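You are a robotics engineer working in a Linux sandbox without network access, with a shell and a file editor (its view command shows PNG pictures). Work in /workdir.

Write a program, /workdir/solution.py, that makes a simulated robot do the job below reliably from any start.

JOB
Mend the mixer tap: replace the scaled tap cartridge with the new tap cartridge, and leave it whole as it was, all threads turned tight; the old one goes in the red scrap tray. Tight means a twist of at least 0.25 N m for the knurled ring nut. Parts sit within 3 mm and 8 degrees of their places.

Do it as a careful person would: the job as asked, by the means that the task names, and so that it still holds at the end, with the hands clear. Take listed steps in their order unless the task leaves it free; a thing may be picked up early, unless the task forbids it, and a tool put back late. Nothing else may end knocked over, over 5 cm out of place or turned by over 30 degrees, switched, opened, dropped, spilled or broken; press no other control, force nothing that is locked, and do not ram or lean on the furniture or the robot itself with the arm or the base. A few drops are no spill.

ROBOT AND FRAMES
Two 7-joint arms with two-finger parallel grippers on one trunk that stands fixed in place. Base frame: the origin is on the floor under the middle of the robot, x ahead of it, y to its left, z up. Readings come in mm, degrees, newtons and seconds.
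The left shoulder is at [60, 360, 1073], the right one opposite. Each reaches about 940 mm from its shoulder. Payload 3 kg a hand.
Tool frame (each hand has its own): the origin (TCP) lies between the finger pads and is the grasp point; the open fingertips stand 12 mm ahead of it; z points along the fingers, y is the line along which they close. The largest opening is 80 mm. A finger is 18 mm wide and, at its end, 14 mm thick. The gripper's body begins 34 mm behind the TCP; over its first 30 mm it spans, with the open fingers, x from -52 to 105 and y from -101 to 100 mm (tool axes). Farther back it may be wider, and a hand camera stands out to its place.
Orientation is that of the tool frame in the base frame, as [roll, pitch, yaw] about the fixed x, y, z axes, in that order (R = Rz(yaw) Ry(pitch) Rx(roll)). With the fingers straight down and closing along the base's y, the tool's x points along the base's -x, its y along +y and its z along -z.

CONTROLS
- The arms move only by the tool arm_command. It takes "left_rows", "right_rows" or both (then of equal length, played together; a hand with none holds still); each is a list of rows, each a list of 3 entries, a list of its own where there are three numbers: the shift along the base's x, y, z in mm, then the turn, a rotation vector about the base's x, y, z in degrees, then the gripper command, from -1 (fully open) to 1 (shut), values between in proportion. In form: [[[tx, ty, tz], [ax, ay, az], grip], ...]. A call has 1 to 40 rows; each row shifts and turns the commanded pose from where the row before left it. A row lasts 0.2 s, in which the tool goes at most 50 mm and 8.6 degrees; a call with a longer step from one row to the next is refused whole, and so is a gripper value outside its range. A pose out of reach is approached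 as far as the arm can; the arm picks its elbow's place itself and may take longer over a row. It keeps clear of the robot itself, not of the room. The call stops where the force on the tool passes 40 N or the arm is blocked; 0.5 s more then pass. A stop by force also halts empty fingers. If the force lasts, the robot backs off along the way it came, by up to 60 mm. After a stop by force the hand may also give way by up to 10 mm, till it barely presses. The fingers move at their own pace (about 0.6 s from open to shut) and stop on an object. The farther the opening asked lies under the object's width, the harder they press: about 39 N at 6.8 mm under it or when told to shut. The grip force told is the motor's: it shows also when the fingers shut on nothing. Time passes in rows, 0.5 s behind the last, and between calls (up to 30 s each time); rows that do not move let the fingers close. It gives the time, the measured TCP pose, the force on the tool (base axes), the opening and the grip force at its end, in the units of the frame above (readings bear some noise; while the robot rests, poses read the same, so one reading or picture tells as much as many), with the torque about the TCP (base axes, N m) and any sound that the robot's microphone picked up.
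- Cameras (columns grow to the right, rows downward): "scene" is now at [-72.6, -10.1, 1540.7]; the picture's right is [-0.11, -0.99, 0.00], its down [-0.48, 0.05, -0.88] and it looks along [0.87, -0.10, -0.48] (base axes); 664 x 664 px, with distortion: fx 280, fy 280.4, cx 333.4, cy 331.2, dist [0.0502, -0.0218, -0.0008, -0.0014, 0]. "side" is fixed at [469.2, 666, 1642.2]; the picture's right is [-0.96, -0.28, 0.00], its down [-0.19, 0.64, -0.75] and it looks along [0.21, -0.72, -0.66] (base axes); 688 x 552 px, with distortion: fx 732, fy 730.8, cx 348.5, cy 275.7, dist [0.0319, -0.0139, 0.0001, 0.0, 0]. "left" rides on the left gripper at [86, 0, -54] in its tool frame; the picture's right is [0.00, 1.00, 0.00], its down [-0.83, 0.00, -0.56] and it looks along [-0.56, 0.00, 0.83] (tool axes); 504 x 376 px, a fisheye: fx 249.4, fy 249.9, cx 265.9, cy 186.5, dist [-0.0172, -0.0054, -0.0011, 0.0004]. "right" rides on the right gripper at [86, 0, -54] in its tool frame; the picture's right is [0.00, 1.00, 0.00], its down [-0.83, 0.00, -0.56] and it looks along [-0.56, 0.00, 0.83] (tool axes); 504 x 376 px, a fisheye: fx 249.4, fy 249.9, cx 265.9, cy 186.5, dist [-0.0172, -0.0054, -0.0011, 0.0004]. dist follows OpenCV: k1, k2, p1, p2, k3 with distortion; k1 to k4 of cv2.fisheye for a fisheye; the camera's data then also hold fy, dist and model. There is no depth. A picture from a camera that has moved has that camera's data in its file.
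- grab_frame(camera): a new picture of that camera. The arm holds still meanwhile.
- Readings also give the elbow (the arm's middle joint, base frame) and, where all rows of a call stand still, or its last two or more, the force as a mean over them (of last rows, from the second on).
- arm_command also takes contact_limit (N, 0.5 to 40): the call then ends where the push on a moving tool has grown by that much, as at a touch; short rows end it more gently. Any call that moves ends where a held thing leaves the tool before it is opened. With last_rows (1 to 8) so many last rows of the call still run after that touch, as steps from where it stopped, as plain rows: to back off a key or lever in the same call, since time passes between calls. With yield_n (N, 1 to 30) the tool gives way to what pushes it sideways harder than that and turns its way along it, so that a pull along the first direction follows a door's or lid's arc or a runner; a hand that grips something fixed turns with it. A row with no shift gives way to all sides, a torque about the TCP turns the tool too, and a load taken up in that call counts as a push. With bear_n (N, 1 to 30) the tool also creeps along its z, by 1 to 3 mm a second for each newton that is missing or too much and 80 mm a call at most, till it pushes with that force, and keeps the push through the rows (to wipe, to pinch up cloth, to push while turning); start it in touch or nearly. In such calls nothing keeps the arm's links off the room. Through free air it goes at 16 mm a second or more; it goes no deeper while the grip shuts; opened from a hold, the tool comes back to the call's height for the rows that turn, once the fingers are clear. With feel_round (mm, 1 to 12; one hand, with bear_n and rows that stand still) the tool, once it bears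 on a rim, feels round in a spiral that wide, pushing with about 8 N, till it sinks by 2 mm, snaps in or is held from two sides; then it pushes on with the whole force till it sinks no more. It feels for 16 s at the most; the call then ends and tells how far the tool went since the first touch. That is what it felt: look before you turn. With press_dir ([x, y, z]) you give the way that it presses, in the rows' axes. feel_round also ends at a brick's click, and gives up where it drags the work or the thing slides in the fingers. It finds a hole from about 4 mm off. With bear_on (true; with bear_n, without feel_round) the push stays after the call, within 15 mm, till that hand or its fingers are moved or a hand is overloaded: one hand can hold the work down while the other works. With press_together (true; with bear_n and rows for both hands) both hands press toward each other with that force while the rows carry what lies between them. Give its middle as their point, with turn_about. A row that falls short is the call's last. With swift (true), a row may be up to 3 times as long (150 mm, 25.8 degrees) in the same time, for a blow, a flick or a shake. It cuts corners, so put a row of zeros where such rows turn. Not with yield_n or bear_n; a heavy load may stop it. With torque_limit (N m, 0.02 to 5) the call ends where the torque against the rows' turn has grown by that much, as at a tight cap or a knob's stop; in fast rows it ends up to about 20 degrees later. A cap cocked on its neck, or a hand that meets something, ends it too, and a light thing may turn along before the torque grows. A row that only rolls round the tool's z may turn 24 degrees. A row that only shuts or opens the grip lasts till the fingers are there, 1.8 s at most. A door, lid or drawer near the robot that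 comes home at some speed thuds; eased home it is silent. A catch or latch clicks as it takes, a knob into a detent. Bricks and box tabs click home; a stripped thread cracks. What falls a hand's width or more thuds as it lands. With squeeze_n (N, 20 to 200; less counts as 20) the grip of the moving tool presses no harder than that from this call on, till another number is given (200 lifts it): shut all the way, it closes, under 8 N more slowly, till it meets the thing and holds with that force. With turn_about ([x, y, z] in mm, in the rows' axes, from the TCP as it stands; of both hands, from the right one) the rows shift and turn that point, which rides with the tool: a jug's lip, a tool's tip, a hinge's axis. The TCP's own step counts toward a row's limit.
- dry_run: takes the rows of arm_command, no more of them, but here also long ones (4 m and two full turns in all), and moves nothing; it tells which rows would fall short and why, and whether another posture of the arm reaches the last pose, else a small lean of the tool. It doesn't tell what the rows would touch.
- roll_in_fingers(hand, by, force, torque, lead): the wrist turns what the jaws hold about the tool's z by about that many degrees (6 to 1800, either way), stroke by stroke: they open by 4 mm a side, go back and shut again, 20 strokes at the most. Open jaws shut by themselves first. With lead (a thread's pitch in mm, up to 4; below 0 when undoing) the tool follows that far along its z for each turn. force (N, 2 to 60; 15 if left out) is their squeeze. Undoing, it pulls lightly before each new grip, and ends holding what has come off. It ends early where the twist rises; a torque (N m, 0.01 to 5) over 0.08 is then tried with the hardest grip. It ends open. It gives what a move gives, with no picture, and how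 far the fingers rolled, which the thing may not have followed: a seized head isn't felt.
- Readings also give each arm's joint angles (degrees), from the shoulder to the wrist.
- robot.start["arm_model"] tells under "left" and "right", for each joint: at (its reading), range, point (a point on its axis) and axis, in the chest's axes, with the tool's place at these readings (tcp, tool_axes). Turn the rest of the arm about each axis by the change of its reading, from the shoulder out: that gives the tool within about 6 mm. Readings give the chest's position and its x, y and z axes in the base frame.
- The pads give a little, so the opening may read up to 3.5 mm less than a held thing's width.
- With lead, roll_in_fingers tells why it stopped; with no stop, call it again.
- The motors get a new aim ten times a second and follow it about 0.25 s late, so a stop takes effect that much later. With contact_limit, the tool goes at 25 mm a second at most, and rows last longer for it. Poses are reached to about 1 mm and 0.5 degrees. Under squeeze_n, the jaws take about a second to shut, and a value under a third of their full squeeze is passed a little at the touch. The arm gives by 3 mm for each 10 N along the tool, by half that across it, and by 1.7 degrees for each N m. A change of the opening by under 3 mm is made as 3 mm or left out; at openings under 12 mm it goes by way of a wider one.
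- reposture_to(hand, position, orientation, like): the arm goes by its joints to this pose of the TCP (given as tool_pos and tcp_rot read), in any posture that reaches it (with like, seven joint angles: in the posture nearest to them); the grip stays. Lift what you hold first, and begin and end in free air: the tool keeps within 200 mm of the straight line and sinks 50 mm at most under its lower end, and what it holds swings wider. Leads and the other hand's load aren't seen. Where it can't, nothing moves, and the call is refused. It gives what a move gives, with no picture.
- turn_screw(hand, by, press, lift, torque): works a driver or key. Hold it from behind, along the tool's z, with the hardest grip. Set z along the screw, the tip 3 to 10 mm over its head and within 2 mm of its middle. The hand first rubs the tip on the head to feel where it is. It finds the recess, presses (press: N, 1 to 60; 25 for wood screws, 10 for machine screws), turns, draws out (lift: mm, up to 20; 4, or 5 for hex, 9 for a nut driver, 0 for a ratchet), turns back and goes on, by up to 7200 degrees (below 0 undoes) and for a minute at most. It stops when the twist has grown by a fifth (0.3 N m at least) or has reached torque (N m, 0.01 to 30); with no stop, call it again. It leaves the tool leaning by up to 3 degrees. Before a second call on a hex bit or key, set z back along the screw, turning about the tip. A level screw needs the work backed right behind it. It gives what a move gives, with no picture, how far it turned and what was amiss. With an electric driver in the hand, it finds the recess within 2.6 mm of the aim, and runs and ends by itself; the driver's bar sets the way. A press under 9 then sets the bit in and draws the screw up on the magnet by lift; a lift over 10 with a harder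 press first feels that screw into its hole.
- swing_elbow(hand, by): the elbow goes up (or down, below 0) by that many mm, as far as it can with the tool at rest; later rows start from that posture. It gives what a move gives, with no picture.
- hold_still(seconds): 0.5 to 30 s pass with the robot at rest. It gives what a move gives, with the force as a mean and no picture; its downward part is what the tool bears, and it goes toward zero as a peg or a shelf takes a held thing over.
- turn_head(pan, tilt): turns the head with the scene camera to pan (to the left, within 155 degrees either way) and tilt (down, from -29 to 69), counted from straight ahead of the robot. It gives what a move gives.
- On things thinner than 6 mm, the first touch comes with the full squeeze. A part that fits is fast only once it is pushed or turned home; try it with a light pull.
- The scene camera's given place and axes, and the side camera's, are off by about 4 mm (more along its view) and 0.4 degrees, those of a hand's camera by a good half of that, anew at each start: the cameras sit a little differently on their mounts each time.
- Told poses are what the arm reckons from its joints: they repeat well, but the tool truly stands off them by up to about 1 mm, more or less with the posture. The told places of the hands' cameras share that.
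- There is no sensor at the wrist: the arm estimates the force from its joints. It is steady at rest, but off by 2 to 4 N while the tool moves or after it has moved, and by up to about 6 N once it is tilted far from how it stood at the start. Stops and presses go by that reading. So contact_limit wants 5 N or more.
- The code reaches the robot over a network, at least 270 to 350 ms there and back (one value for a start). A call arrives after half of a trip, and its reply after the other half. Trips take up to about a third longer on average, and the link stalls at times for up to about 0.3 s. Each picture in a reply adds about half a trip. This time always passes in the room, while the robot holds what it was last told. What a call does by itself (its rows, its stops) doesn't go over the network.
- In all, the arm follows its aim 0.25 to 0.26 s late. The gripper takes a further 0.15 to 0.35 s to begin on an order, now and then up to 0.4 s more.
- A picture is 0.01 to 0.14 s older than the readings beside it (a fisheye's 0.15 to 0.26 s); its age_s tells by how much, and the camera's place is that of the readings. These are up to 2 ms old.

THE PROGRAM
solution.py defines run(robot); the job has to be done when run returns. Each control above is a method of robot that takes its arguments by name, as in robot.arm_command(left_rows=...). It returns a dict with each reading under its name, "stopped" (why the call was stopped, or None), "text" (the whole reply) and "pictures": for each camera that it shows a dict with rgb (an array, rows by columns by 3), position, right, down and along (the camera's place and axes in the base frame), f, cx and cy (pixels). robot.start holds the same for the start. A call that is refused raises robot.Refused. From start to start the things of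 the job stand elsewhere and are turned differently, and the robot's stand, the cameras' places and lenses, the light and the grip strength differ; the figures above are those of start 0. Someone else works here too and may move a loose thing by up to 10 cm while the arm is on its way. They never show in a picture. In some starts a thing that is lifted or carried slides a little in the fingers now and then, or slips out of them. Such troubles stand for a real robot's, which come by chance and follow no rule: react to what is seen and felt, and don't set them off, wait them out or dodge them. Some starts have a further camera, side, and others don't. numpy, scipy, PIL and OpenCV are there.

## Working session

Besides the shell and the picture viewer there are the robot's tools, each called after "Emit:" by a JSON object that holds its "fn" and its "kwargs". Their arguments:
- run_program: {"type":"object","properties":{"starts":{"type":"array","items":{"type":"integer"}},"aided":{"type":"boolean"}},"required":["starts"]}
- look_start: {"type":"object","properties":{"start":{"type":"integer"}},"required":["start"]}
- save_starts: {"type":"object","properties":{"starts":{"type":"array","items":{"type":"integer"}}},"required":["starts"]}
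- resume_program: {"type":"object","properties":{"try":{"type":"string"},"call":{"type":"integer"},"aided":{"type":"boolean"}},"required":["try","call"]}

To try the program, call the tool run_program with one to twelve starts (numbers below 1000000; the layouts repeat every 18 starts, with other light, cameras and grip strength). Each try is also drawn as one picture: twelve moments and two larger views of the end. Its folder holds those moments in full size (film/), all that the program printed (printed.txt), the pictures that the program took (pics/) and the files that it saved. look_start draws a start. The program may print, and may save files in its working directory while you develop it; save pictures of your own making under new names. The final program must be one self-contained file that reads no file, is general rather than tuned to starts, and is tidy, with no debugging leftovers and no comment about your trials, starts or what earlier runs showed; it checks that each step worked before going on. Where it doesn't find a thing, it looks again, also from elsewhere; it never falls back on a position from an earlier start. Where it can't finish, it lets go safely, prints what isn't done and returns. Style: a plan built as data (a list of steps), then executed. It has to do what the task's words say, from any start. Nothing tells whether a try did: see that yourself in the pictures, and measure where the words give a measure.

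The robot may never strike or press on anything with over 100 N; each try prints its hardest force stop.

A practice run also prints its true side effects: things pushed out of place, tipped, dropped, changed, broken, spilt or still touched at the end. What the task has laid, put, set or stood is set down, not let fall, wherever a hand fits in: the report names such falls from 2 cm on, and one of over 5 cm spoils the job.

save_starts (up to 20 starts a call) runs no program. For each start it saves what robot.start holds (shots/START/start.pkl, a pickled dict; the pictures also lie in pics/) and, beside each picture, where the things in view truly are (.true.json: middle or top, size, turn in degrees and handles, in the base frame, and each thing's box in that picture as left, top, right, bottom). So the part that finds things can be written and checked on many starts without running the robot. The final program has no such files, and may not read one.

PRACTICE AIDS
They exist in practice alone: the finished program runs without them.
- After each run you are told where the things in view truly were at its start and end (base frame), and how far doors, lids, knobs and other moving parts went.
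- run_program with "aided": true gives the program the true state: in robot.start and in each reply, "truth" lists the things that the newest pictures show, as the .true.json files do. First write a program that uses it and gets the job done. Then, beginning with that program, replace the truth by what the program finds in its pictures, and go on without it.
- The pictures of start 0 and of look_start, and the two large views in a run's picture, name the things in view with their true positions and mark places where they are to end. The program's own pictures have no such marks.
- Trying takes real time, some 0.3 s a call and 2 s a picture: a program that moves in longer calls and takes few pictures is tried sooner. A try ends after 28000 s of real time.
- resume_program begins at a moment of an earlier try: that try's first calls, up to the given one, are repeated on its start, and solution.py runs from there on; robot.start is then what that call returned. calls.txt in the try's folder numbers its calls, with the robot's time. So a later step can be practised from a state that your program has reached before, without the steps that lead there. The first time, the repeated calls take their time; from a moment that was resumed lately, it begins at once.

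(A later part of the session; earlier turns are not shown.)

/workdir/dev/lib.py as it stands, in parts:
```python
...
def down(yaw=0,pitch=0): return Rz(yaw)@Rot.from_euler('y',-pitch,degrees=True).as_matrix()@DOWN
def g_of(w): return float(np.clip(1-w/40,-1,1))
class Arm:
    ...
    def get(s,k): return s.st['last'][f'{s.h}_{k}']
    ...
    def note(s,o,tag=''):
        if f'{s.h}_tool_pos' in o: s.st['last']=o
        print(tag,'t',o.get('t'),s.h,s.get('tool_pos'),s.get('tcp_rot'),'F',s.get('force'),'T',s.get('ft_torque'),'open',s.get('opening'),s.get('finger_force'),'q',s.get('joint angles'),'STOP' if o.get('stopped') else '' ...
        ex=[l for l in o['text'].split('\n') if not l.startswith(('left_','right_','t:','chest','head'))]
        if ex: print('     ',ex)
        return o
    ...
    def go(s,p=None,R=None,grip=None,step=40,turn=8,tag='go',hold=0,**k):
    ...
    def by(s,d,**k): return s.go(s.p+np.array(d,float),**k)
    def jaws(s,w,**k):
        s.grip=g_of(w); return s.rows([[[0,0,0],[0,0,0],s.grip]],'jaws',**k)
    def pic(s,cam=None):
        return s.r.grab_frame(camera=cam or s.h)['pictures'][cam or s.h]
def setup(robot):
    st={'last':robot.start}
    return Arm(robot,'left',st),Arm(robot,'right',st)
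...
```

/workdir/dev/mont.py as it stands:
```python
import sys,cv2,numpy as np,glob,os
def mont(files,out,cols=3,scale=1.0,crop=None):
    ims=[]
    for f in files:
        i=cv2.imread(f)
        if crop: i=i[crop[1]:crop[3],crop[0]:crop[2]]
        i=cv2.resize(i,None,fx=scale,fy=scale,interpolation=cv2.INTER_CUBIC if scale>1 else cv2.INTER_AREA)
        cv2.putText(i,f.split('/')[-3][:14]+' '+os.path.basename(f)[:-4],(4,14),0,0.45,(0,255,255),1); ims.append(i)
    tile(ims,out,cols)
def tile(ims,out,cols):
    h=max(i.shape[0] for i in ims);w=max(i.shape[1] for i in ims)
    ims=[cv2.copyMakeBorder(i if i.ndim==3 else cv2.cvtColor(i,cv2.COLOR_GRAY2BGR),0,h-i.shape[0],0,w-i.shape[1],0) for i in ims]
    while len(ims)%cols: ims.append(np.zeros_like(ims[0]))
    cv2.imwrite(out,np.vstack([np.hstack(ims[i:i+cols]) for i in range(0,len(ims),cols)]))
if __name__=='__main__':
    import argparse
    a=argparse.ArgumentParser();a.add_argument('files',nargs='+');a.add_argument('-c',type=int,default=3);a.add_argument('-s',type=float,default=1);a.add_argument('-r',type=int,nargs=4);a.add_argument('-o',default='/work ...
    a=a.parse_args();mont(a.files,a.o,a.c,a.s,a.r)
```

View /workdir/m1.png

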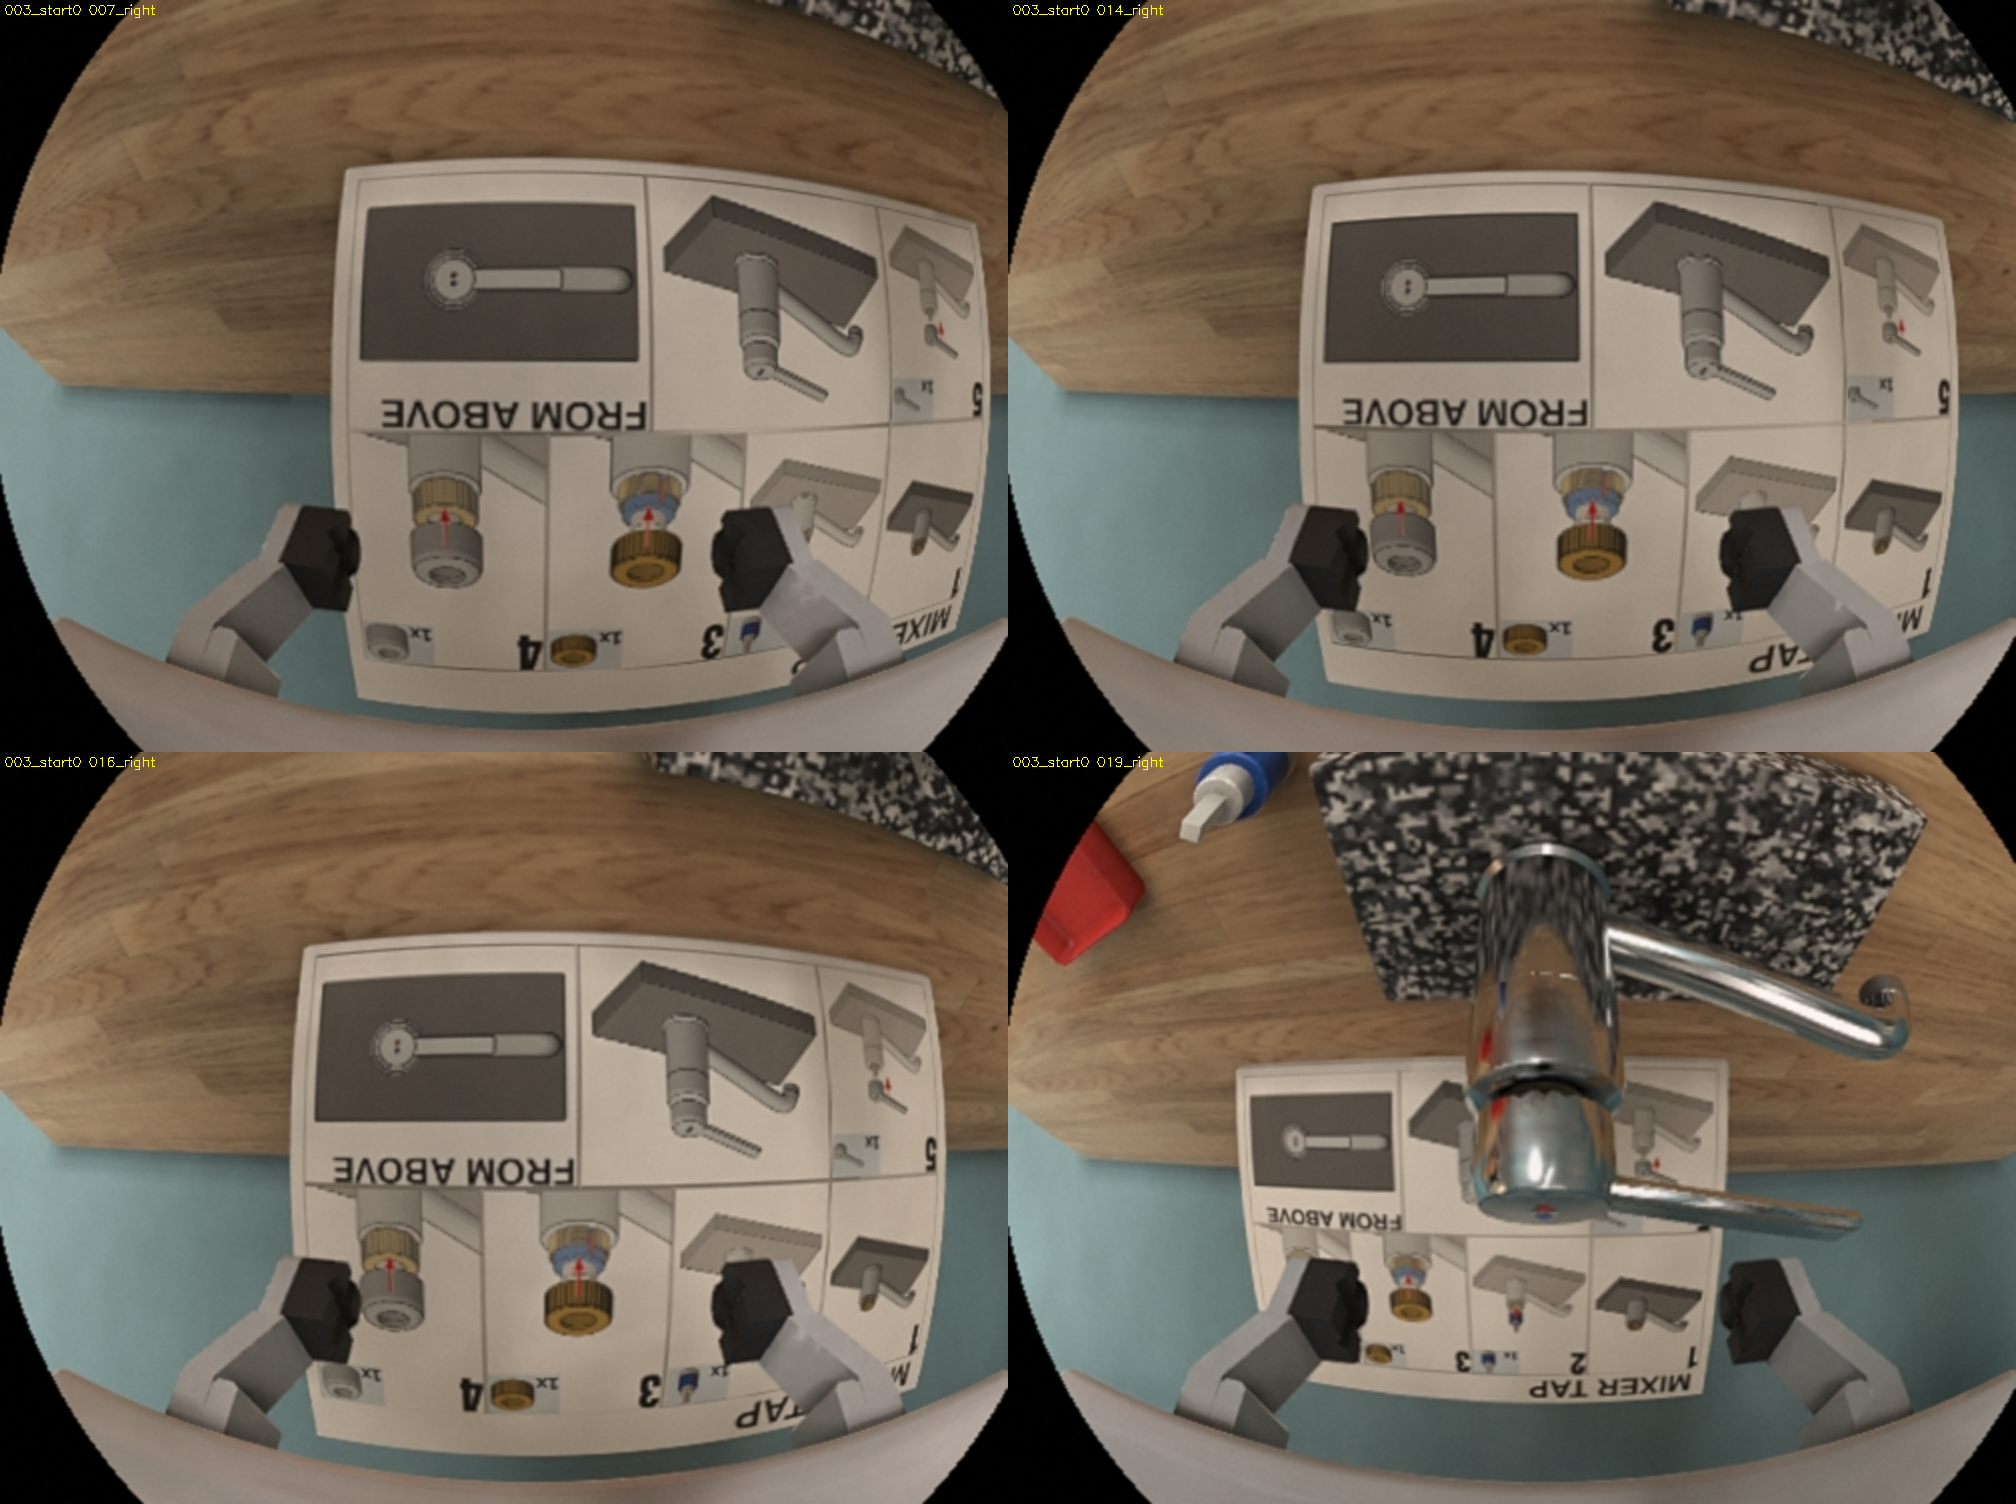

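View /workdir/m2.png

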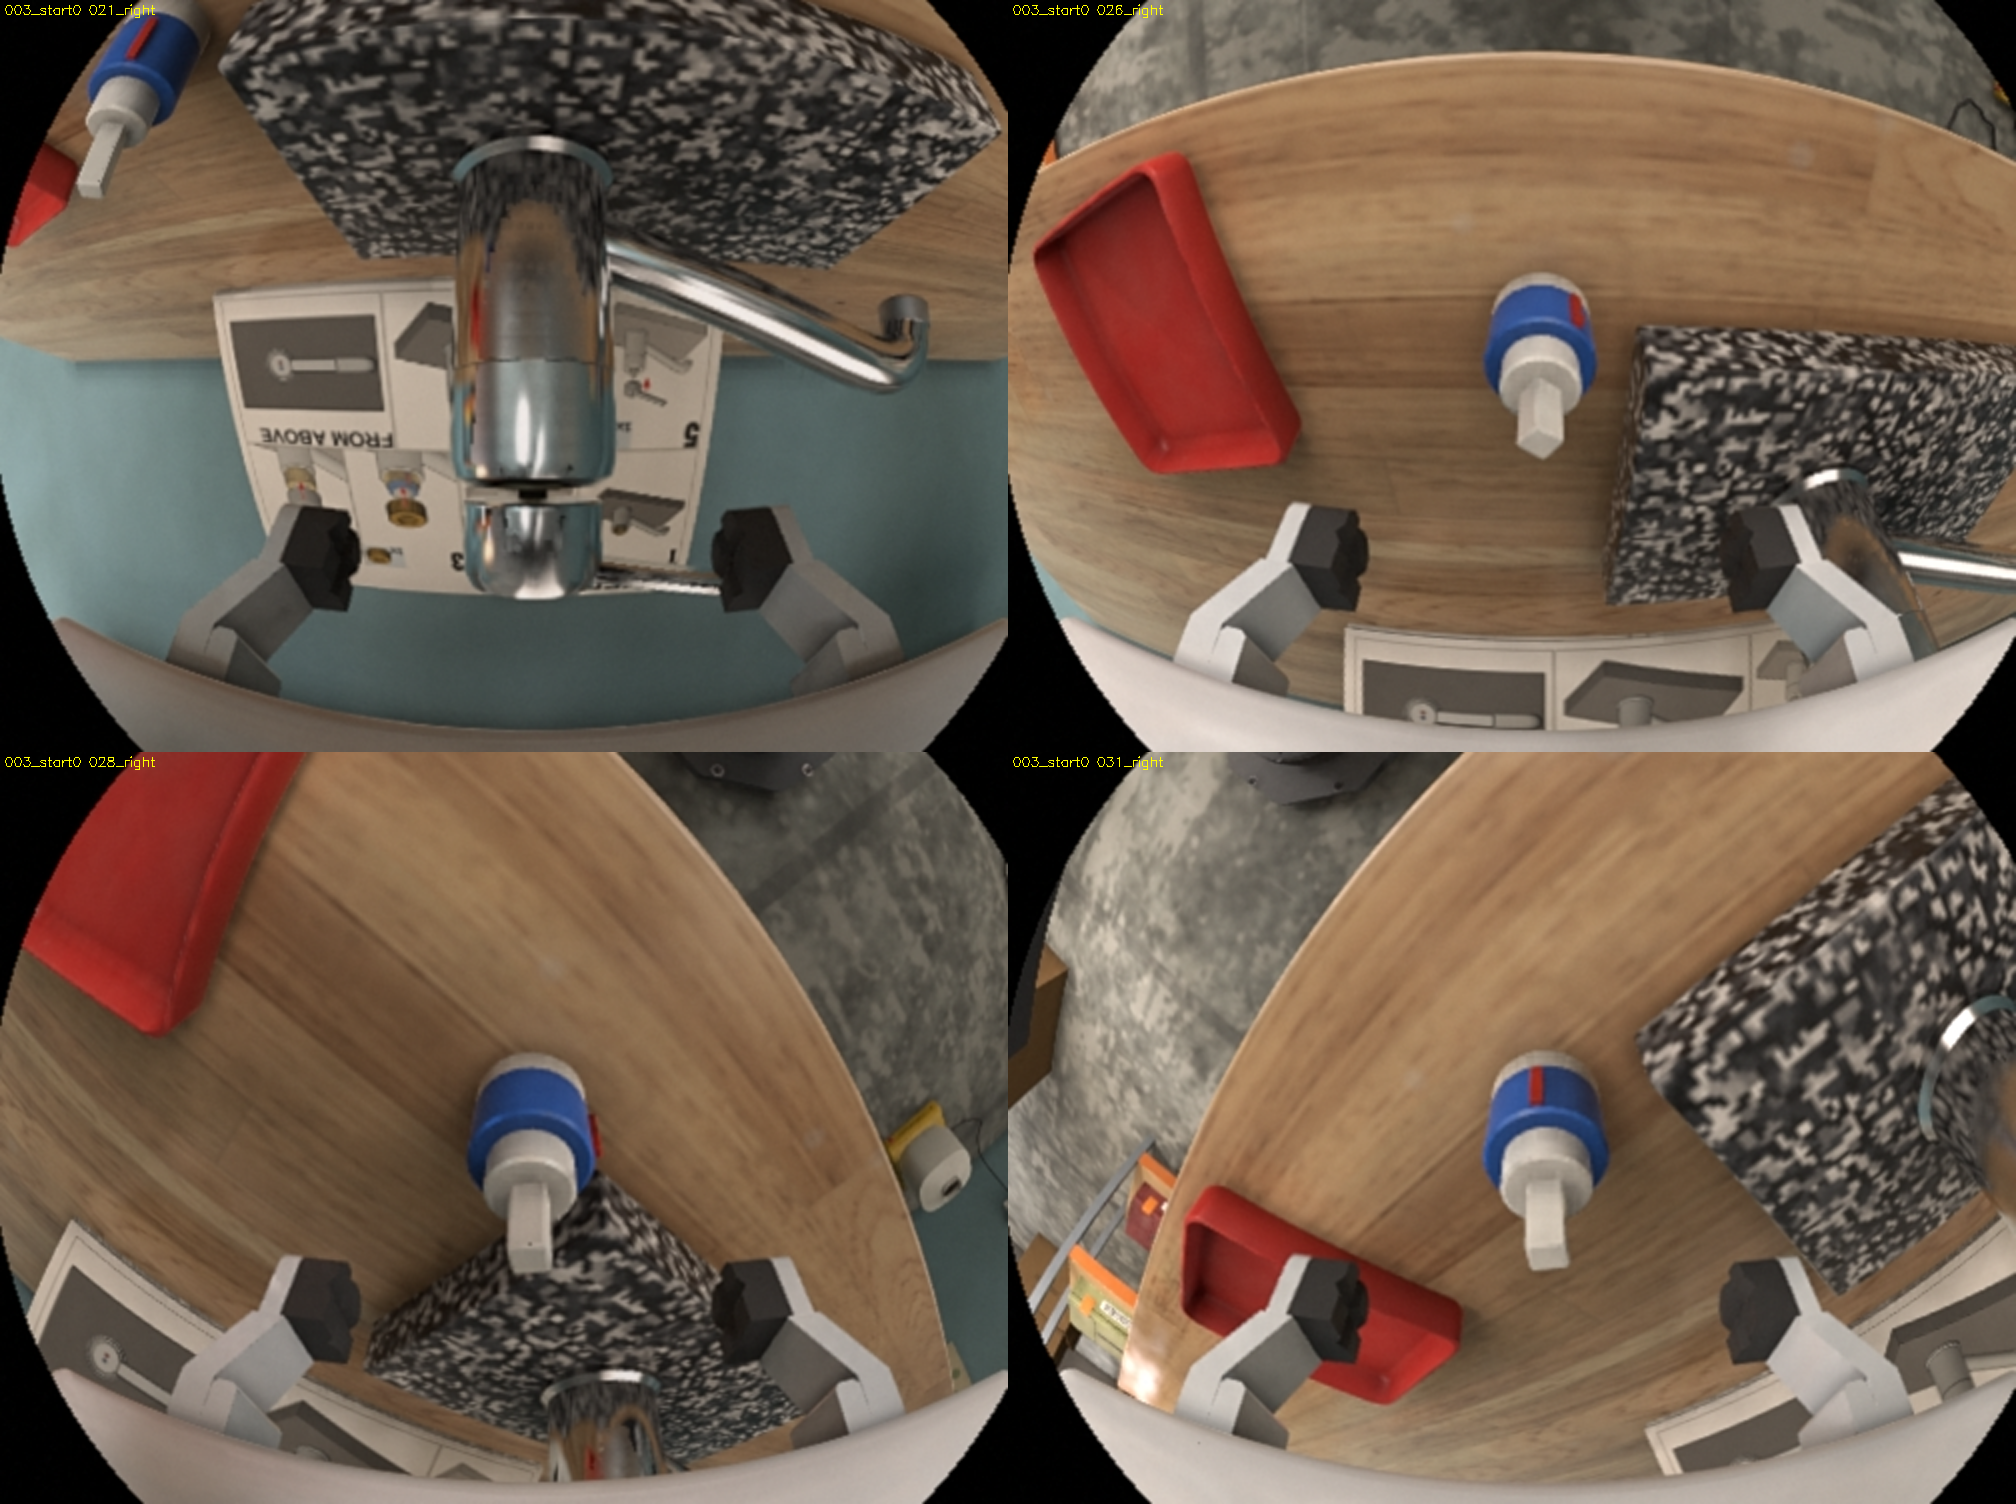

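```bash
cd /workdir; sed -i "s/if not l.startswith(('left_','right_','t:','chest','head'))/if not l.startswith(('left_','right_','t:','chest','head','left joints','right joints'))/" dev/lib.py
cat > dev/e2.py <<'E'
def run(robot):
    L,R=setup(robot)
    T=np.array([698,150.])
    at=lambda z,c=T:[c[0],c[1],z]
    R.go([450,-300,1250])
    L.go([650,200,1200],down(0))
    L.go(at(1150),down(0)); L.pic()
    L.go(at(1150),down(-90)); L.pic()
    L.go(at(1150),down(90)); L.pic()
    L.go(at(1110),down(90),grip=g_of(65)); L.pic()
    L.go(at(1076),down(90),step=15,contact_limit=8)
    L.go(at(1076),down(90))
    L.jaws(0); L.pic(); L.pic('side')
    for i in range(8): L.by([0,0,2],tag='pull')
    L.by([0,0,25],step=5); o=L.r.grab_frame(camera='side'); print(o['truth']); L.pic()
    P=np.array([640,420.])
    L.go(at(1130,P),down(90))
    L.go(at(945,P),down(90))
    L.go(at(920,P),down(90),contact_limit=6,step=2)
    L.jaws(65)
    L.by([0,0,60]); o=L.r.grab_frame(camera='left'); print(o['truth']);
    L.go(at(1130,P),down(0))
    L.go(at(1120),down(0));o=L.r.grab_frame(camera='left'); print(o['truth']); L.pic('side')
    L.go(at(1036),down(0),grip=g_of(75),step=15,contact_limit=8)
    L.jaws(0); L.pic()
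    for i in range(8): L.by([0,0,2],tag='pull')
    L.by([0,0,50],step=5); o=L.r.grab_frame(camera='side'); print(o['truth']); L.pic()
    P=np.array([560,350.])
    L.go(at(1130,P),down(0))
    L.go(at(945,P),down(0))
    L.go(at(920,P),down(0),contact_limit=6,step=2)
    L.jaws(75)
    L.by([0,0,60]); o=L.r.grab_frame(camera='left'); print(o['truth']);
    L.go(at(1130,P),down(0))
    L.go(at(1120),down(0));o=L.r.grab_frame(camera='left'); print(o['truth']); L.pic('side')
E
cat dev/lib.py dev/e2.py > solution.py
```

```text
(no output)
```

Emit:
{"fn": "run_program", "kwargs": {"starts": [0], "aided": true}}

```text
start 0: the program ran to its end; ended at 85 s after 60 calls; force stops 0; side effects: none; picture: runs/004_start0/film.png
truly, at the start (base frame, mm): new tap cartridge middle [621.0, 25.0, 945.0], turned -126.0 degrees; tap dome middle [698.0, 150.0, 1036.0], turned -90.0 degrees; tap lever middle [698.0, 189.0, 1077.0], turned -90.0 degrees; tray top [622.0, -149.0, 914.0], turned -79.0 degrees
truly, at the end (base frame, mm): new tap cartridge middle [621.0, 25.0, 945.0], turned -126.0 degrees; knurled ring nut middle [698.0, 150.0, 1034.0], turned -90.0 degrees; tap dome middle [561.0, 350.0, 927.0], turned -100.0 degrees; tap lever middle [640.0, 459.0, 930.0], turned -90.0 degrees; scaled tap cartridge middle [697.0, 150.0, 1041.0], turned -90.0 degrees; tray top [622.0, -149.0, 914.0], turned -79.0 degrees; tap leaflet middle [975.0, 88.0, 1043.0], turned -90.0 degrees; red scrap tray middle [622.0, -149.0, 922.0], turned -79.0 degrees
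truly, parts that move: top left new kitchen units drawer slides from 0 (shut) to 475 (open) mm: 0 at the start, 0 to 0 on the way, 0 at the end; second left new kitchen units drawer slides from 0 (shut) to 475 (open) mm: 0 at the start, 0 to 0 on the way, 0 at the end
 -180.0] F [0.7, 0.5, -1.0] T [0.0, 0.15, -0.01] open 74.5 0.0 q [4.6, -2.3, -3.5, 133.7, 0.1, 48.5, 1.1]  
[{'name': 'new tap cartridge', 'centre': [621.0, 25.0, 945.0], 'size': [35.0, 37.0, 70.0], 'yaw': -126.0, 'tilt': 0, 'foot_top_z': [910.0, 980.0]}, {'name': 'knurled ring nut', 'centre': [698.0, 150.0, 1034.0], 'size': [47.0, 47.0, 22.0], 'yaw': -90.0, 'tilt': 0, 'foot_top_z': [1023.0, 1045.0]}, {'name': 'tap dome', 'centre': [561.0, 350.0, 927.0], 'size': [52.0, 52.0, 34.0], 'yaw': -100.0, 'tilt': 0, 'foot_top_z': [910.0, 944.0]}, {'name': 'tap lever', 'centre': [640.0, 459.0, 930.0], 'size': [122.0, 43.0, 40.0], 'yaw': -90.0, 'tilt': 0, 'foot_top_z': [910.0, 950.0]}, {'name': 'scaled tap cartridge', 'centre': [697.0, 150.0, 1041.0], 'size': [35.0, 37.0, 70.0], 'yaw': -90.0, 'tilt': 0, 'foot_top_z': [1006.0, 1076.0]}, {'name': 'tray', 'top': [622.0, -149.0, 914.0], 'size': [104.0, 134.0], 'yaw': -79.0}, {'name': 'red scrap tray', 'centre': [622.0, -149.0, 922.0], 'size': [110.0, 140.0, 25.0], 'yaw': -79.0, 'tilt': 0, 'foot_top_z': [910.0, 935.0]}]
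go t 82.1 left [559.6, 349.5, 1130.3] [179.7, 0.1, -180.0] F [0.6, -2.2, -2.1] T [0.23, 0.13, -0.08] open 74.5 0.0 q [4.5, -10.5, -3.0, 121.6, -0.9, 68.8, 1.9]  
go t 84.3 left [698.4, 150.2, 1120.1] [179.6, 0.0, -179.9] F [0.9, -1.0, -1.2] T [0.15, 0.28, 0.0] open 74.5 0.1 q [14.0, 21.5, 5.3, 82.1, -2.4, 76.6, 19.6]  
[{'name': 'new tap cartridge', 'centre': [621.0, 25.0, 945.0], 'size': [35.0, 37.0, 70.0], 'yaw': -126.0, 'tilt': 0, 'foot_top_z': [910.0, 980.0]}, {'name': 'knurled ring nut', 'centre': [698.0, 150.0, 1034.0], 'size': [47.0, 47.0, 22.0], 'yaw': -90.0, 'tilt': 0, 'foot_top_z': [1023.0, 1045.0]}, {'name': 'tap dome', 'centre': [561.0, 350.0, 927.0], 'size': [52.0, 52.0, 34.0], 'yaw': -100.0, 'tilt': 0, 'foot_top_z': [910.0, 944.0]}, {'name': 'tap lever', 'centre': [640.0, 459.0, 930.0], 'size': [122.0, 43.0, 40.0], 'yaw': -90.0, 'tilt': 0, 'foot_top_z': [910.0, 950.0]}, {'name': 'scaled tap cartridge', 'centre': [697.0, 150.0, 1041.0], 'size': [35.0, 37.0, 70.0], 'yaw': -90.0, 'tilt': 0, 'foot_top_z': [1006.0, 1076.0]}, {'name': 'tray', 'top': [622.0, -149.0, 914.0], 'size': [104.0, 134.0], 'yaw': -79.0}, {'name': 'tap leaflet', 'centre': [975.0, 88.0, 1043.0], 'size': [420.0, 193.0, 265.0], 'yaw': -90.0, 'tilt': 0, 'foot_top_z': [910.0, 1175.0]}, {'name': 'red scrap tray', 'centre': [622.0, -149.0, 922.0], 'size': [110.0, 140.0, 25.0], 'yaw': -79.0, 'tilt': 0, 'foot_top_z': [910.0, 935.0]}]
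```

```bash
cd /workdir; grep -v '^\[{' runs/004_start0/printed.txt | cut -c1-190; ls runs/004_start0/pics/*.png; python3 dev/mont.py $(ls runs/004_start0/pics/*_left.png | tail -n +2) -c 4 -s 1
```

```text
go t 1.9 right [450.5, -299.4, 1249.4] [179.9, 0.0, -180.0] F [-1.5, 0.3, 0.5] T [-0.15, -0.03, 0.05] open 80.1 0.0 q [16.8, -29.0, -6.0, 121.1, -2.7, 87.7, 11.7]  
go t 3.9 left [649.6, 200.0, 1200.3] [180.0, -0.1, 179.9] F [1.4, 0.0, 0.7] T [-0.09, 0.27, -0.04] open 80.1 0.1 q [8.0, 9.4, 7.9, 87.6, -1.3, 83.2, 15.9]  
go t 5.3 left [697.6, 149.4, 1150.7] [180.0, 0.0, 179.9] F [0.2, 0.5, 0.3] T [-0.14, 0.06, -0.08] open 80.1 0.0 q [11.2, 21.5, 9.0, 77.9, -3.4, 80.9, 20.1]  
go t 8.9 left [698.0, 150.1, 1148.4] [-180.0, -0.1, 90.3] F [0.8, -0.5, -2.2] T [0.1, -0.04, -0.02] open 80.1 0.0 q [3.2, 22.3, 19.3, 78.1, -7.4, 80.9, -67.4]  
go t 14.8 left [698.1, 149.9, 1151.1] [-179.8, 0.1, -90.1] F [1.3, -0.1, -1.3] T [0.1, 0.31, 0.08] open 80.1 0.0 q [19.9, 21.2, -2.0, 78.0, 0.6, 80.6, 107.8]  
go t 17.0 left [697.6, 149.6, 1110.3] [179.8, 0.2, -89.9] F [0.4, -0.1, 0.8] T [0.16, 0.26, -0.09] open 65.1 0.0 q [19.9, 21.4, -2.0, 83.6, 0.6, 75.3, 107.9]  
go t 19.6 left [697.4, 149.6, 1075.5] [179.8, 0.2, -89.9] F [0.7, -0.9, 1.1] T [0.09, 0.16, 0.01] open 65.1 0.1 q [20.0, 22.0, -2.1, 87.7, 0.7, 70.5, 107.9]  
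go t 20.6 left [698.5, 150.7, 1075.9] [-179.8, -0.4, -89.9] F [1.9, -2.0, 0.3] T [0.11, 0.21, -0.05] open 65.1 0.0 q [19.7, 21.7, -2.0, 88.2, 1.1, 69.7, 107.6]  
jaws t 22.6 left [698.0, 150.6, 1075.9] [-179.9, -0.4, -90.3] F [-3.6, -0.6, -0.9] T [0.09, 0.04, -0.05] open 42.3 39.1 q [19.7, 21.8, -2.0, 88.2, 1.1, 69.8, 107.2]  
pull t 24.4 left [698.0, 150.6, 1075.9] [-179.9, -0.4, -90.3] F [-3.3, -0.8, -3.9] T [0.08, -0.03, -0.04] open 42.3 39.1 q [19.7, 21.7, -2.0, 88.2, 1.1, 69.8, 107.2]  
pull t 25.4 left [698.0, 150.6, 1075.9] [-179.9, -0.3, -90.3] F [-3.0, -0.9, -6.9] T [0.07, -0.07, -0.05] open 42.3 39.3 q [19.7, 21.7, -2.0, 88.2, 1.1, 69.9, 107.2]  
pull t 26.4 left [698.0, 150.6, 1075.9] [-179.9, -0.3, -90.3] F [-1.9, -1.4, -11.4] T [0.09, -0.08, -0.03] open 42.3 38.8 q [19.7, 21.7, -2.0, 88.2, 1.1, 69.9, 107.2]  
pull t 27.5 left [698.0, 150.6, 1075.9] [180.0, -0.3, -90.3] F [-2.1, -1.5, -15.2] T [0.06, -0.08, -0.02] open 42.3 39.3 q [19.7, 21.8, -2.0, 88.1, 1.1, 70.0, 107.2]  
pull t 28.5 left [698.4, 150.2, 1087.9] [-179.9, -0.4, -90.3] F [-2.8, -1.2, -1.0] T [0.21, 0.17, -0.12] open 42.3 39.1 q [19.7, 21.5, -2.0, 86.8, 1.2, 71.5, 107.2]  
      ['heard: pop']
pull t 29.5 left [698.4, 150.2, 1088.2] [-179.8, -0.4, -90.3] F [-0.7, -1.6, -1.7] T [0.21, 0.06, -0.11] open 42.3 39.1 q [19.7, 21.5, -2.0, 86.9, 1.1, 71.4, 107.2]  
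pull t 30.5 left [698.3, 150.5, 1089.3] [-179.9, -0.4, -90.3] F [1.3, -0.4, -3.5] T [0.03, 0.15, -0.09] open 42.3 38.8 q [19.7, 21.5, -2.0, 86.7, 1.1, 71.7, 107.2]  
pull t 31.5 left [698.2, 150.4, 1091.4] [-179.9, -0.4, -90.3] F [0.5, -2.0, -3.6] T [0.16, 0.01, -0.05] open 42.3 38.8 q [19.7, 21.4, -2.0, 86.4, 1.1, 71.9, 107.2]  
go t 33.3 left [698.4, 150.5, 1117.8] [-179.8, -0.4, -90.3] F [0.5, -0.4, -3.6] T [0.07, -0.01, -0.11] open 42.3 38.5 q [19.7, 21.0, -2.0, 83.2, 1.1, 75.5, 107.3]  
go t 36.6 left [640.5, 420.3, 1129.4] [-179.9, 0.2, -89.9] F [1.4, -0.4, -1.9] T [-0.03, 0.14, -0.03] open 42.3 39.1 q [5.5, 4.3, -11.7, 104.6, 0.7, 71.1, 83.6]  
go t 38.4 left [639.7, 419.3, 945.4] [-179.8, 0.2, -89.9] F [-0.1, -1.1, -1.7] T [0.06, 0.06, -0.06] open 42.3 39.5 q [4.8, 14.9, -10.9, 119.1, 3.7, 46.1, 81.7]  
go t 41.2 left [640.7, 420.2, 929.0] [179.8, -0.2, -89.9] F [0.4, -2.0, 0.7] T [0.16, 0.12, 0.03] open 42.3 39.1 q [4.4, 16.8, -10.7, 119.0, 4.6, 44.8, 81.0] STOP stopped in row 10 (left han
      ["stopped in row 10 (left hand): the force on the tool changed by as much as was asked; the commanded pose now lies on the row's line, as far along as the tool got"]
jaws t 42.5 left [640.7, 420.2, 929.1] [179.8, -0.2, -89.9] F [0.2, -2.1, 0.8] T [0.19, 0.1, 0.03] open 64.4 0.1 q [4.4, 16.8, -10.7, 119.0, 4.6, 44.8, 81.0]  
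go t 43.8 left [639.3, 420.4, 989.0] [179.8, -0.2, -89.9] F [0.9, -0.5, -0.3] T [0.15, 0.08, -0.04] open 64.4 0.1 q [4.9, 11.3, -11.3, 116.8, 3.0, 52.4, 82.1]  
go t 47.6 left [641.0, 420.2, 1130.8] [180.0, 0.2, 179.7] F [0.4, -0.3, -0.2] T [0.18, 0.16, 0.03] open 64.4 0.1 q [0.4, 4.2, -6.5, 104.5, 0.5, 71.2, -6.6]  
go t 49.8 left [698.1, 149.9, 1119.8] [179.7, 0.0, 179.9] F [0.5, 0.4, -1.4] T [0.13, 0.22, -0.09] open 64.4 0.1 q [15.2, 21.3, 3.9, 82.3, -1.7, 76.5, 19.2]  
go t 55.0 left [697.6, 149.8, 1041.8] [-179.8, -0.1, -179.8] F [2.2, 0.3, 1.3] T [0.01, 0.31, 0.07] open 75.6 0.1 q [14.9, 23.1, 3.9, 91.3, -1.5, 65.7, 19.3] STOP stopped in row 6 (left hand
      ["stopped in row 6 (left hand): the force on the tool changed by as much as was asked; the commanded pose now lies on the row's line, as far along as the tool got"]
jaws t 57.0 left [697.5, 149.5, 1041.9] [-179.9, 0.0, -179.8] F [2.1, -0.3, -0.4] T [0.06, 0.27, 0.05] open 51.4 38.9 q [15.0, 23.1, 3.9, 91.2, -1.5, 65.8, 19.4]  
pull t 58.4 left [697.5, 149.5, 1041.9] [-179.9, -0.1, -179.8] F [2.6, -0.5, -4.7] T [0.06, 0.25, 0.05] open 51.4 38.9 q [15.0, 23.1, 3.9, 91.3, -1.5, 65.8, 19.4]  
pull t 59.4 left [697.5, 149.5, 1041.9] [-179.9, -0.1, -179.8] F [2.2, -0.5, -10.2] T [0.05, 0.23, 0.06] open 51.4 39.0 q [15.0, 23.0, 3.9, 91.3, -1.5, 65.8, 19.4]  
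pull t 61.2 left [697.8, 150.3, 1046.2] [-179.9, -0.1, -179.8] F [0.7, -2.0, -1.9] T [0.2, 0.15, 0.08] open 51.1 38.8 q [14.9, 22.9, 3.9, 90.8, -1.5, 66.3, 19.3]  
      ['heard: pop']
pull t 63.0 left [697.7, 150.3, 1049.4] [-179.9, 0.0, -179.8] F [1.2, -1.2, -0.5] T [0.27, 0.18, 0.01] open 51.1 38.3 q [14.9, 22.8, 3.9, 90.6, -1.5, 66.7, 19.3]  
pull t 64.0 left [697.8, 150.2, 1051.7] [-179.9, 0.0, -179.8] F [0.9, -0.9, -1.6] T [0.29, 0.07, -0.07] open 51.1 39.2 q [14.9, 22.7, 3.9, 90.4, -1.5, 67.0, 19.3]  
pull t 65.0 left [698.0, 150.2, 1053.6] [-179.9, -0.1, -179.8] F [2.1, -0.2, -2.1] T [0.15, 0.17, -0.03] open 51.1 39.1 q [14.9, 22.6, 3.9, 90.2, -1.5, 67.3, 19.3]  
pull t 66.0 left [697.9, 150.2, 1055.5] [-179.9, 0.0, -179.8] F [-0.1, -0.5, -2.3] T [0.12, -0.04, -0.01] open 51.1 39.0 q [14.9, 22.6, 3.9, 90.0, -1.5, 67.5, 19.3]  
pull t 67.0 left [698.0, 150.0, 1057.4] [-179.9, 0.0, -179.8] F [1.8, 0.4, -3.4] T [0.04, 0.12, -0.07] open 51.1 38.9 q [14.9, 22.5, 3.9, 89.8, -1.5, 67.7, 19.3]  
go t 69.8 left [697.9, 150.3, 1107.9] [-179.9, -0.1, -179.8] F [0.9, -1.6, -1.4] T [0.23, 0.25, -0.01] open 51.1 38.5 q [14.9, 21.3, 4.0, 84.2, -1.4, 74.6, 19.2]  
go t 72.9 left [560.1, 350.2, 1129.4] [-179.8, -0.3, -179.9] F [-0.2, -0.2, 0.2] T [0.15, 0.0, 0.03] open 51.1 37.5 q [4.9, -10.2, -3.6, 121.4, -0.4, 69.1, 1.5]  
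go t 74.7 left [560.1, 350.0, 946.3] [-179.8, 0.1, -179.9] F [0.5, 0.0, -0.3] T [0.06, 0.07, 0.02] open 50.8 35.7 q [4.7, 2.4, -3.6, 136.0, 0.6, 41.5, 0.7]  
go t 77.4 left [560.5, 350.2, 933.4] [-179.8, 0.0, -180.0] F [-1.0, -1.5, -0.1] T [0.15, -0.04, 0.04] open 50.8 35.8 q [4.6, 3.9, -3.5, 136.4, 0.7, 39.7, 0.6] STOP stopped in row 9 (left han
      ["stopped in row 9 (left hand): the force on the tool changed by as much as was asked; the commanded pose now lies on the row's line, as far along as the tool got"]
jaws t 78.8 left [560.5, 350.2, 933.4] [-179.8, 0.0, -179.9] F [-0.9, -1.5, -0.5] T [0.16, -0.06, 0.05] open 74.5 0.0 q [4.6, 3.9, -3.5, 136.4, 0.7, 39.7, 0.6]  
go t 80.0 left [560.4, 350.1, 992.7] [-179.8, 0.0, -180.0] F [0.7, 0.5, -1.0] T [0.0, 0.15, -0.01] open 74.5 0.0 q [4.6, -2.3, -3.5, 133.7, 0.1, 48.5, 1.1]  
go t 82.1 left [559.6, 349.5, 1130.3] [179.7, 0.1, -180.0] F [0.6, -2.2, -2.1] T [0.23, 0.13, -0.08] open 74.5 0.0 q [4.5, -10.5, -3.0, 121.6, -0.9, 68.8, 1.9]  
go t 84.3 left [698.4, 150.2, 1120.1] [179.6, 0.0, -179.9] F [0.9, -1.0, -1.2] T [0.15, 0.28, 0.0] open 74.5 0.1 q [14.0, 21.5, 5.3, 82.1, -2.4, 76.6, 19.6]  
runs/004_start0/pics/000_left.png
runs/004_start0/pics/000_right.png
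runs/004_start0/pics/000_scene.png
runs/004_start0/pics/000_side.png
runs/004_start0/pics/005_left.png
runs/004_start0/pics/007_left.png
runs/004_start0/pics/010_left.png
runs/004_start0/pics/012_left.png
runs/004_start0/pics/017_left.png
runs/004_start0/pics/018_side.png
runs/004_start0/pics/030_side.png
runs/004_start0/pics/031_left.png
runs/004_start0/pics/039_left.png
runs/004_start0/pics/043_left.png
runs/004_start0/pics/044_side.png
runs/004_start0/pics/048_left.png
runs/004_start0/pics/060_side.png
runs/004_start0/pics/061_left.png
runs/004_start0/pics/069_left.png
runs/004_start0/pics/073_left.png
runs/004_start0/pics/074_side.png
```

View /workdir/m.png

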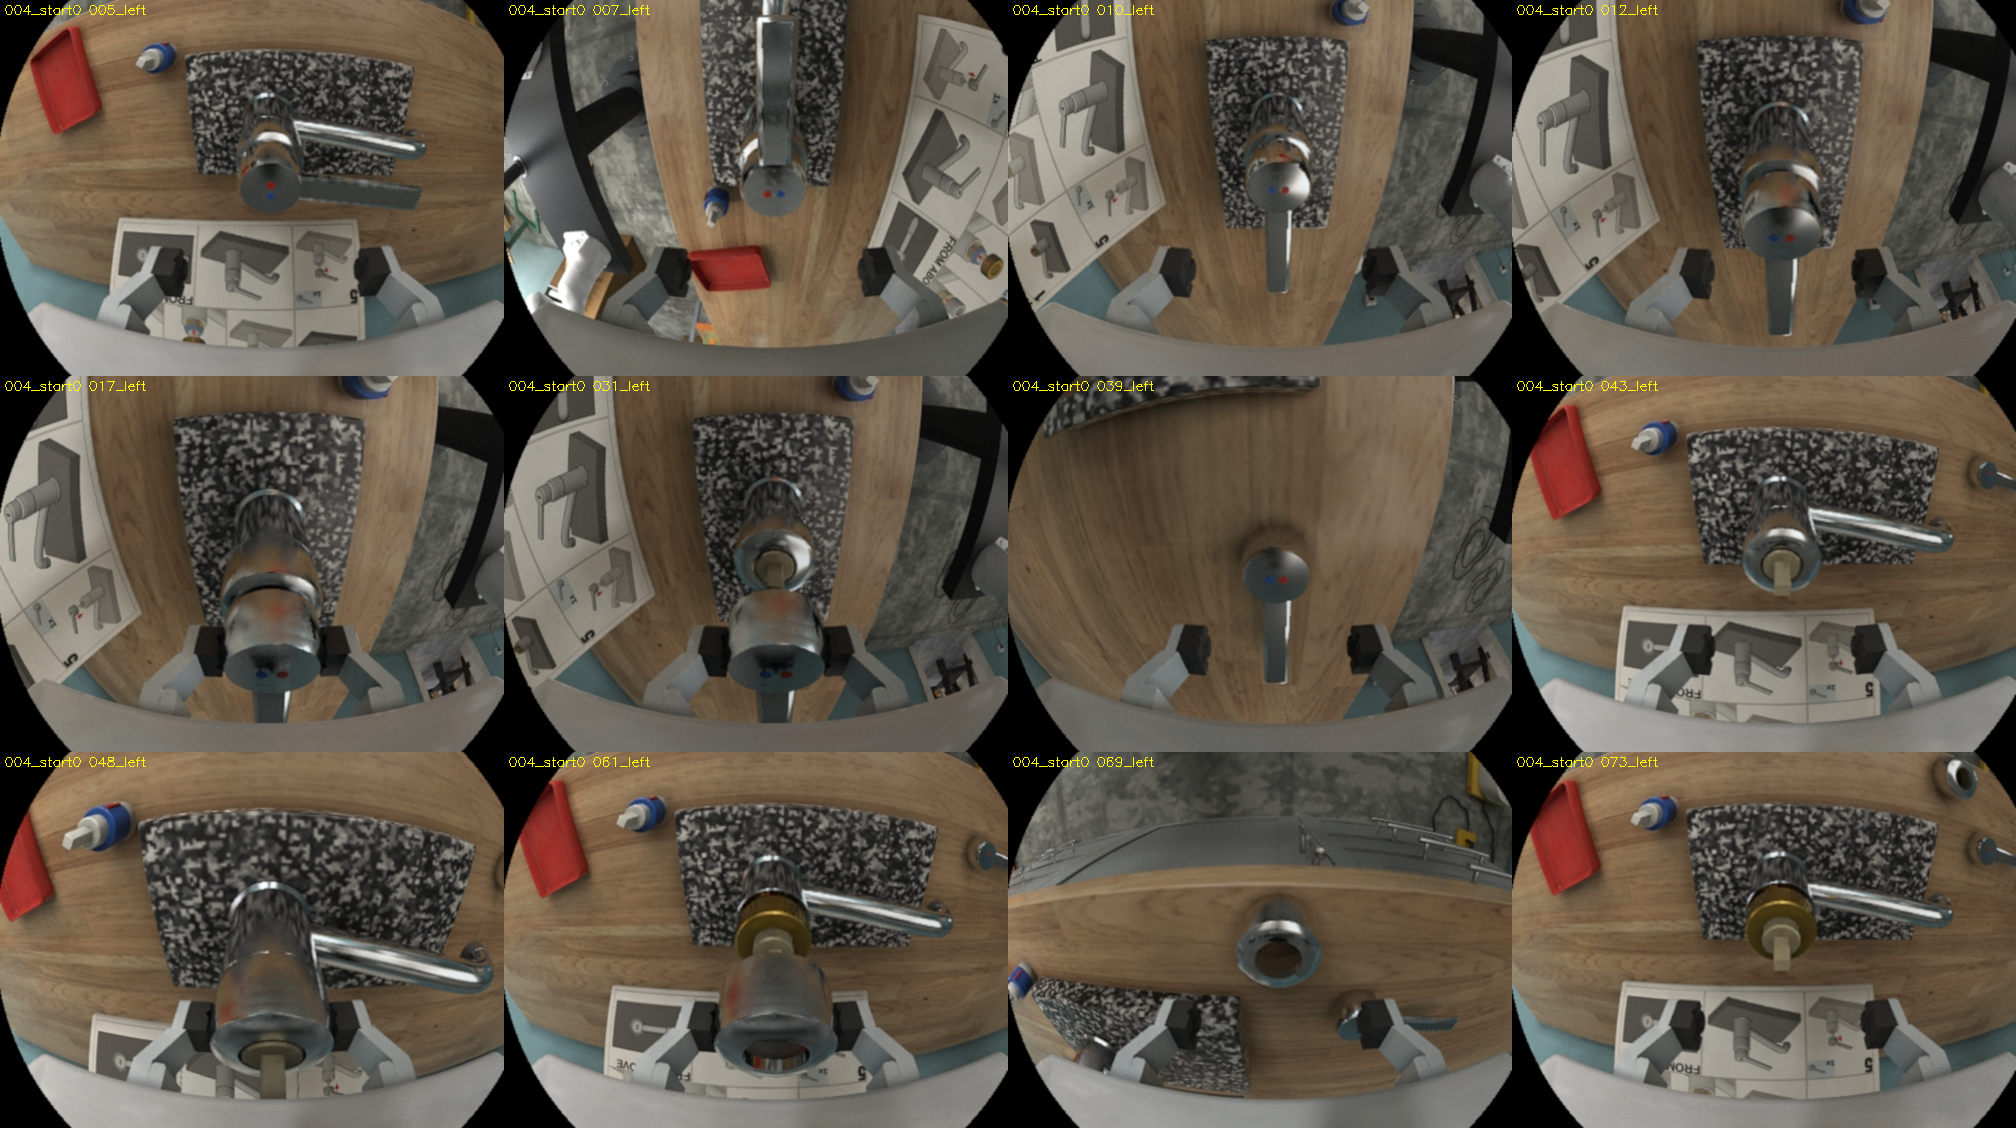

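```bash
cd /workdir; cat >> dev/lib.py <<'E'
def show(o,*names):
    for t in o.get('truth',[]):
        if any(n in t['name'] for n in names): print('   TRUE',t['name'],t.get('centre'),t.get('yaw'),t.get('tilt'),t.get('foot_top_z'))
E
cat > dev/e3.py <<'E'
def run(robot):
    L,R=setup(robot)
    T=np.array([698,150.])
    at=lambda z,c=T:[c[0],c[1],z]
    L.go(at(1044),down(0),grip=g_of(60),step=15)
    L.pic()
    for i in range(6):
        o=L.note(robot.roll_in_fingers(hand='left',by=-360,force=30,torque=1.5,lead=-1.5),'roll')
        show(robot.grab_frame(camera='left'),'nut','scaled')
        if L.get('opening')<49: break
    L.pic('side')
E
cat dev/lib.py dev/e3.py > solution.py
```

```text
(no output)
```

Emit:
{"fn": "resume_program", "kwargs": {"try": "004_start0", "call": 60, "aided": true}}

```text
start 0: the program ran to its end; ended at 307 s after 15 calls; force stops 0; side effects: none; picture: runs/005_start0/film.png
truly, at the start (base frame, mm): new tap cartridge middle [621.0, 25.0, 945.0], turned -126.0 degrees; tap dome middle [698.0, 150.0, 1036.0], turned -90.0 degrees; tap lever middle [698.0, 189.0, 1077.0], turned -90.0 degrees; tray top [622.0, -149.0, 914.0], turned -79.0 degrees
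truly, at the end (base frame, mm): new tap cartridge middle [621.0, 25.0, 945.0], turned -126.0 degrees; knurled ring nut middle [698.0, 150.0, 1039.0], turned 172.0 degrees; tap dome middle [561.0, 350.0, 927.0], turned -100.0 degrees; tap lever middle [640.0, 459.0, 930.0], turned -90.0 degrees; scaled tap cartridge middle [697.0, 150.0, 1041.0], turned -90.0 degrees; tray top [622.0, -149.0, 914.0], turned -79.0 degrees; tap leaflet middle [975.0, 88.0, 1043.0], turned -90.0 degrees; red scrap tray middle [622.0, -149.0, 922.0], turned -79.0 degrees
truly, parts that move: top left new kitchen units drawer slides from 0 (shut) to 475 (open) mm: 0 at the start, 0 to 0 on the way, 0 at the end; second left new kitchen units drawer slides from 0 (shut) to 475 (open) mm: 0 at the start, 0 to 0 on the way, 0 at the end
go t 87.2 left [698.0, 149.7, 1043.9] [-179.8, -0.1, 179.5] F [-0.3, -1.1, 0.8] T [0.23, 0.08, -0.01] open 59.5 0.0 q [13.7, 23.1, 5.3, 90.9, -2.1, 66.1, 19.0]  
roll t 123.2 left [698.3, 149.6, 1045.8] [-179.6, 0.6, 179.5] F [0.5, -1.4, -1.6] T [0.15, 0.07, -0.15] open 71.0 0.0 q [13.7, 22.7, 5.3, 91.4, -2.0, 65.3, 19.0]  
      ['fingers rolled: -360.0', 'strokes: 3']
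   TRUE knurled ring nut [698.0, 150.0, 1036.0] -90.0 0 [1025.0, 1046.0]
   TRUE scaled tap cartridge [697.0, 150.0, 1041.0] -90.0 0 [1006.0, 1076.0]
roll t 159.2 left [698.2, 149.7, 1047.1] [179.7, 0.8, 179.7] F [0.3, -0.7, -2.3] T [0.07, 0.15, -0.14] open 71.0 0.0 q [14.1, 22.5, 5.1, 91.5, -2.7, 65.4, 19.6]  
      ['fingers rolled: -360.0', 'strokes: 3']
   TRUE knurled ring nut [698.0, 150.0, 1037.0] -90.0 0 [1026.0, 1048.0]
   TRUE scaled tap cartridge [697.0, 150.0, 1041.0] -90.0 0 [1006.0, 1076.0]
roll t 196.0 left [697.7, 149.5, 1048.6] [178.9, 0.8, 179.9] F [0.3, -2.1, -1.8] T [0.26, 0.16, -0.01] open 71.0 0.1 q [14.5, 22.6, 4.9, 91.1, -3.5, 66.0, 20.3]  
      ['fingers rolled: -360.0', 'strokes: 3']
   TRUE knurled ring nut [698.0, 150.0, 1039.0] -91.0 0 [1028.0, 1049.0]
   TRUE scaled tap cartridge [697.0, 150.0, 1041.0] -90.0 0 [1006.0, 1076.0]
roll t 233.0 left [698.0, 149.6, 1049.9] [179.1, 1.1, -180.0] F [0.7, -1.1, -1.3] T [0.23, 0.1, -0.09] open 71.8 0.1 q [14.5, 22.3, 4.9, 91.3, -3.4, 65.7, 20.4]  
      ['fingers rolled: -360.0', 'strokes: 3']
   TRUE knurled ring nut [698.0, 150.0, 1039.0] 172.0 0 [1028.0, 1049.0]
   TRUE scaled tap cartridge [697.0, 150.0, 1041.0] -90.0 0 [1006.0, 1076.0]
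roll t 269.2 left [698.2, 149.4, 1051.5] [178.7, 0.9, 178.7] F [1.9, -2.5, -0.3] T [0.31, 0.19, -0.07] open 70.7 0.0 q [14.5, 22.5, 5.0, 90.8, -3.8, 66.3, 19.2]  
      ['fingers rolled: -360.0', 'strokes: 3']
   TRUE knurled ring nut [698.0, 150.0, 1039.0] 172.0 0 [1028.0, 1049.0]
   TRUE scaled tap cartridge [697.0, 150.0, 1041.0] -90.0 0 [1006.0, 1076.0]
roll t 305.9 left [700.6, 149.3, 1053.7] [178.9, 1.2, 177.7] F [0.6, -1.0, -1.5] T [0.18, 0.11, -0.22] open 70.7 0.0 q [14.4, 22.6, 5.0, 90.4, -3.7, 66.3, 18.1]  
      ['fingers rolled: -360.0', 'strokes: 3']
   TRUE knurled ring nut [698.0, 150.0, 1039.0] 172.0 0 [1028.0, 1049.0]
   TRUE scaled tap cartridge [697.0, 150.0, 1041.0] -90.0 0 [1006.0, 1076.0]
```

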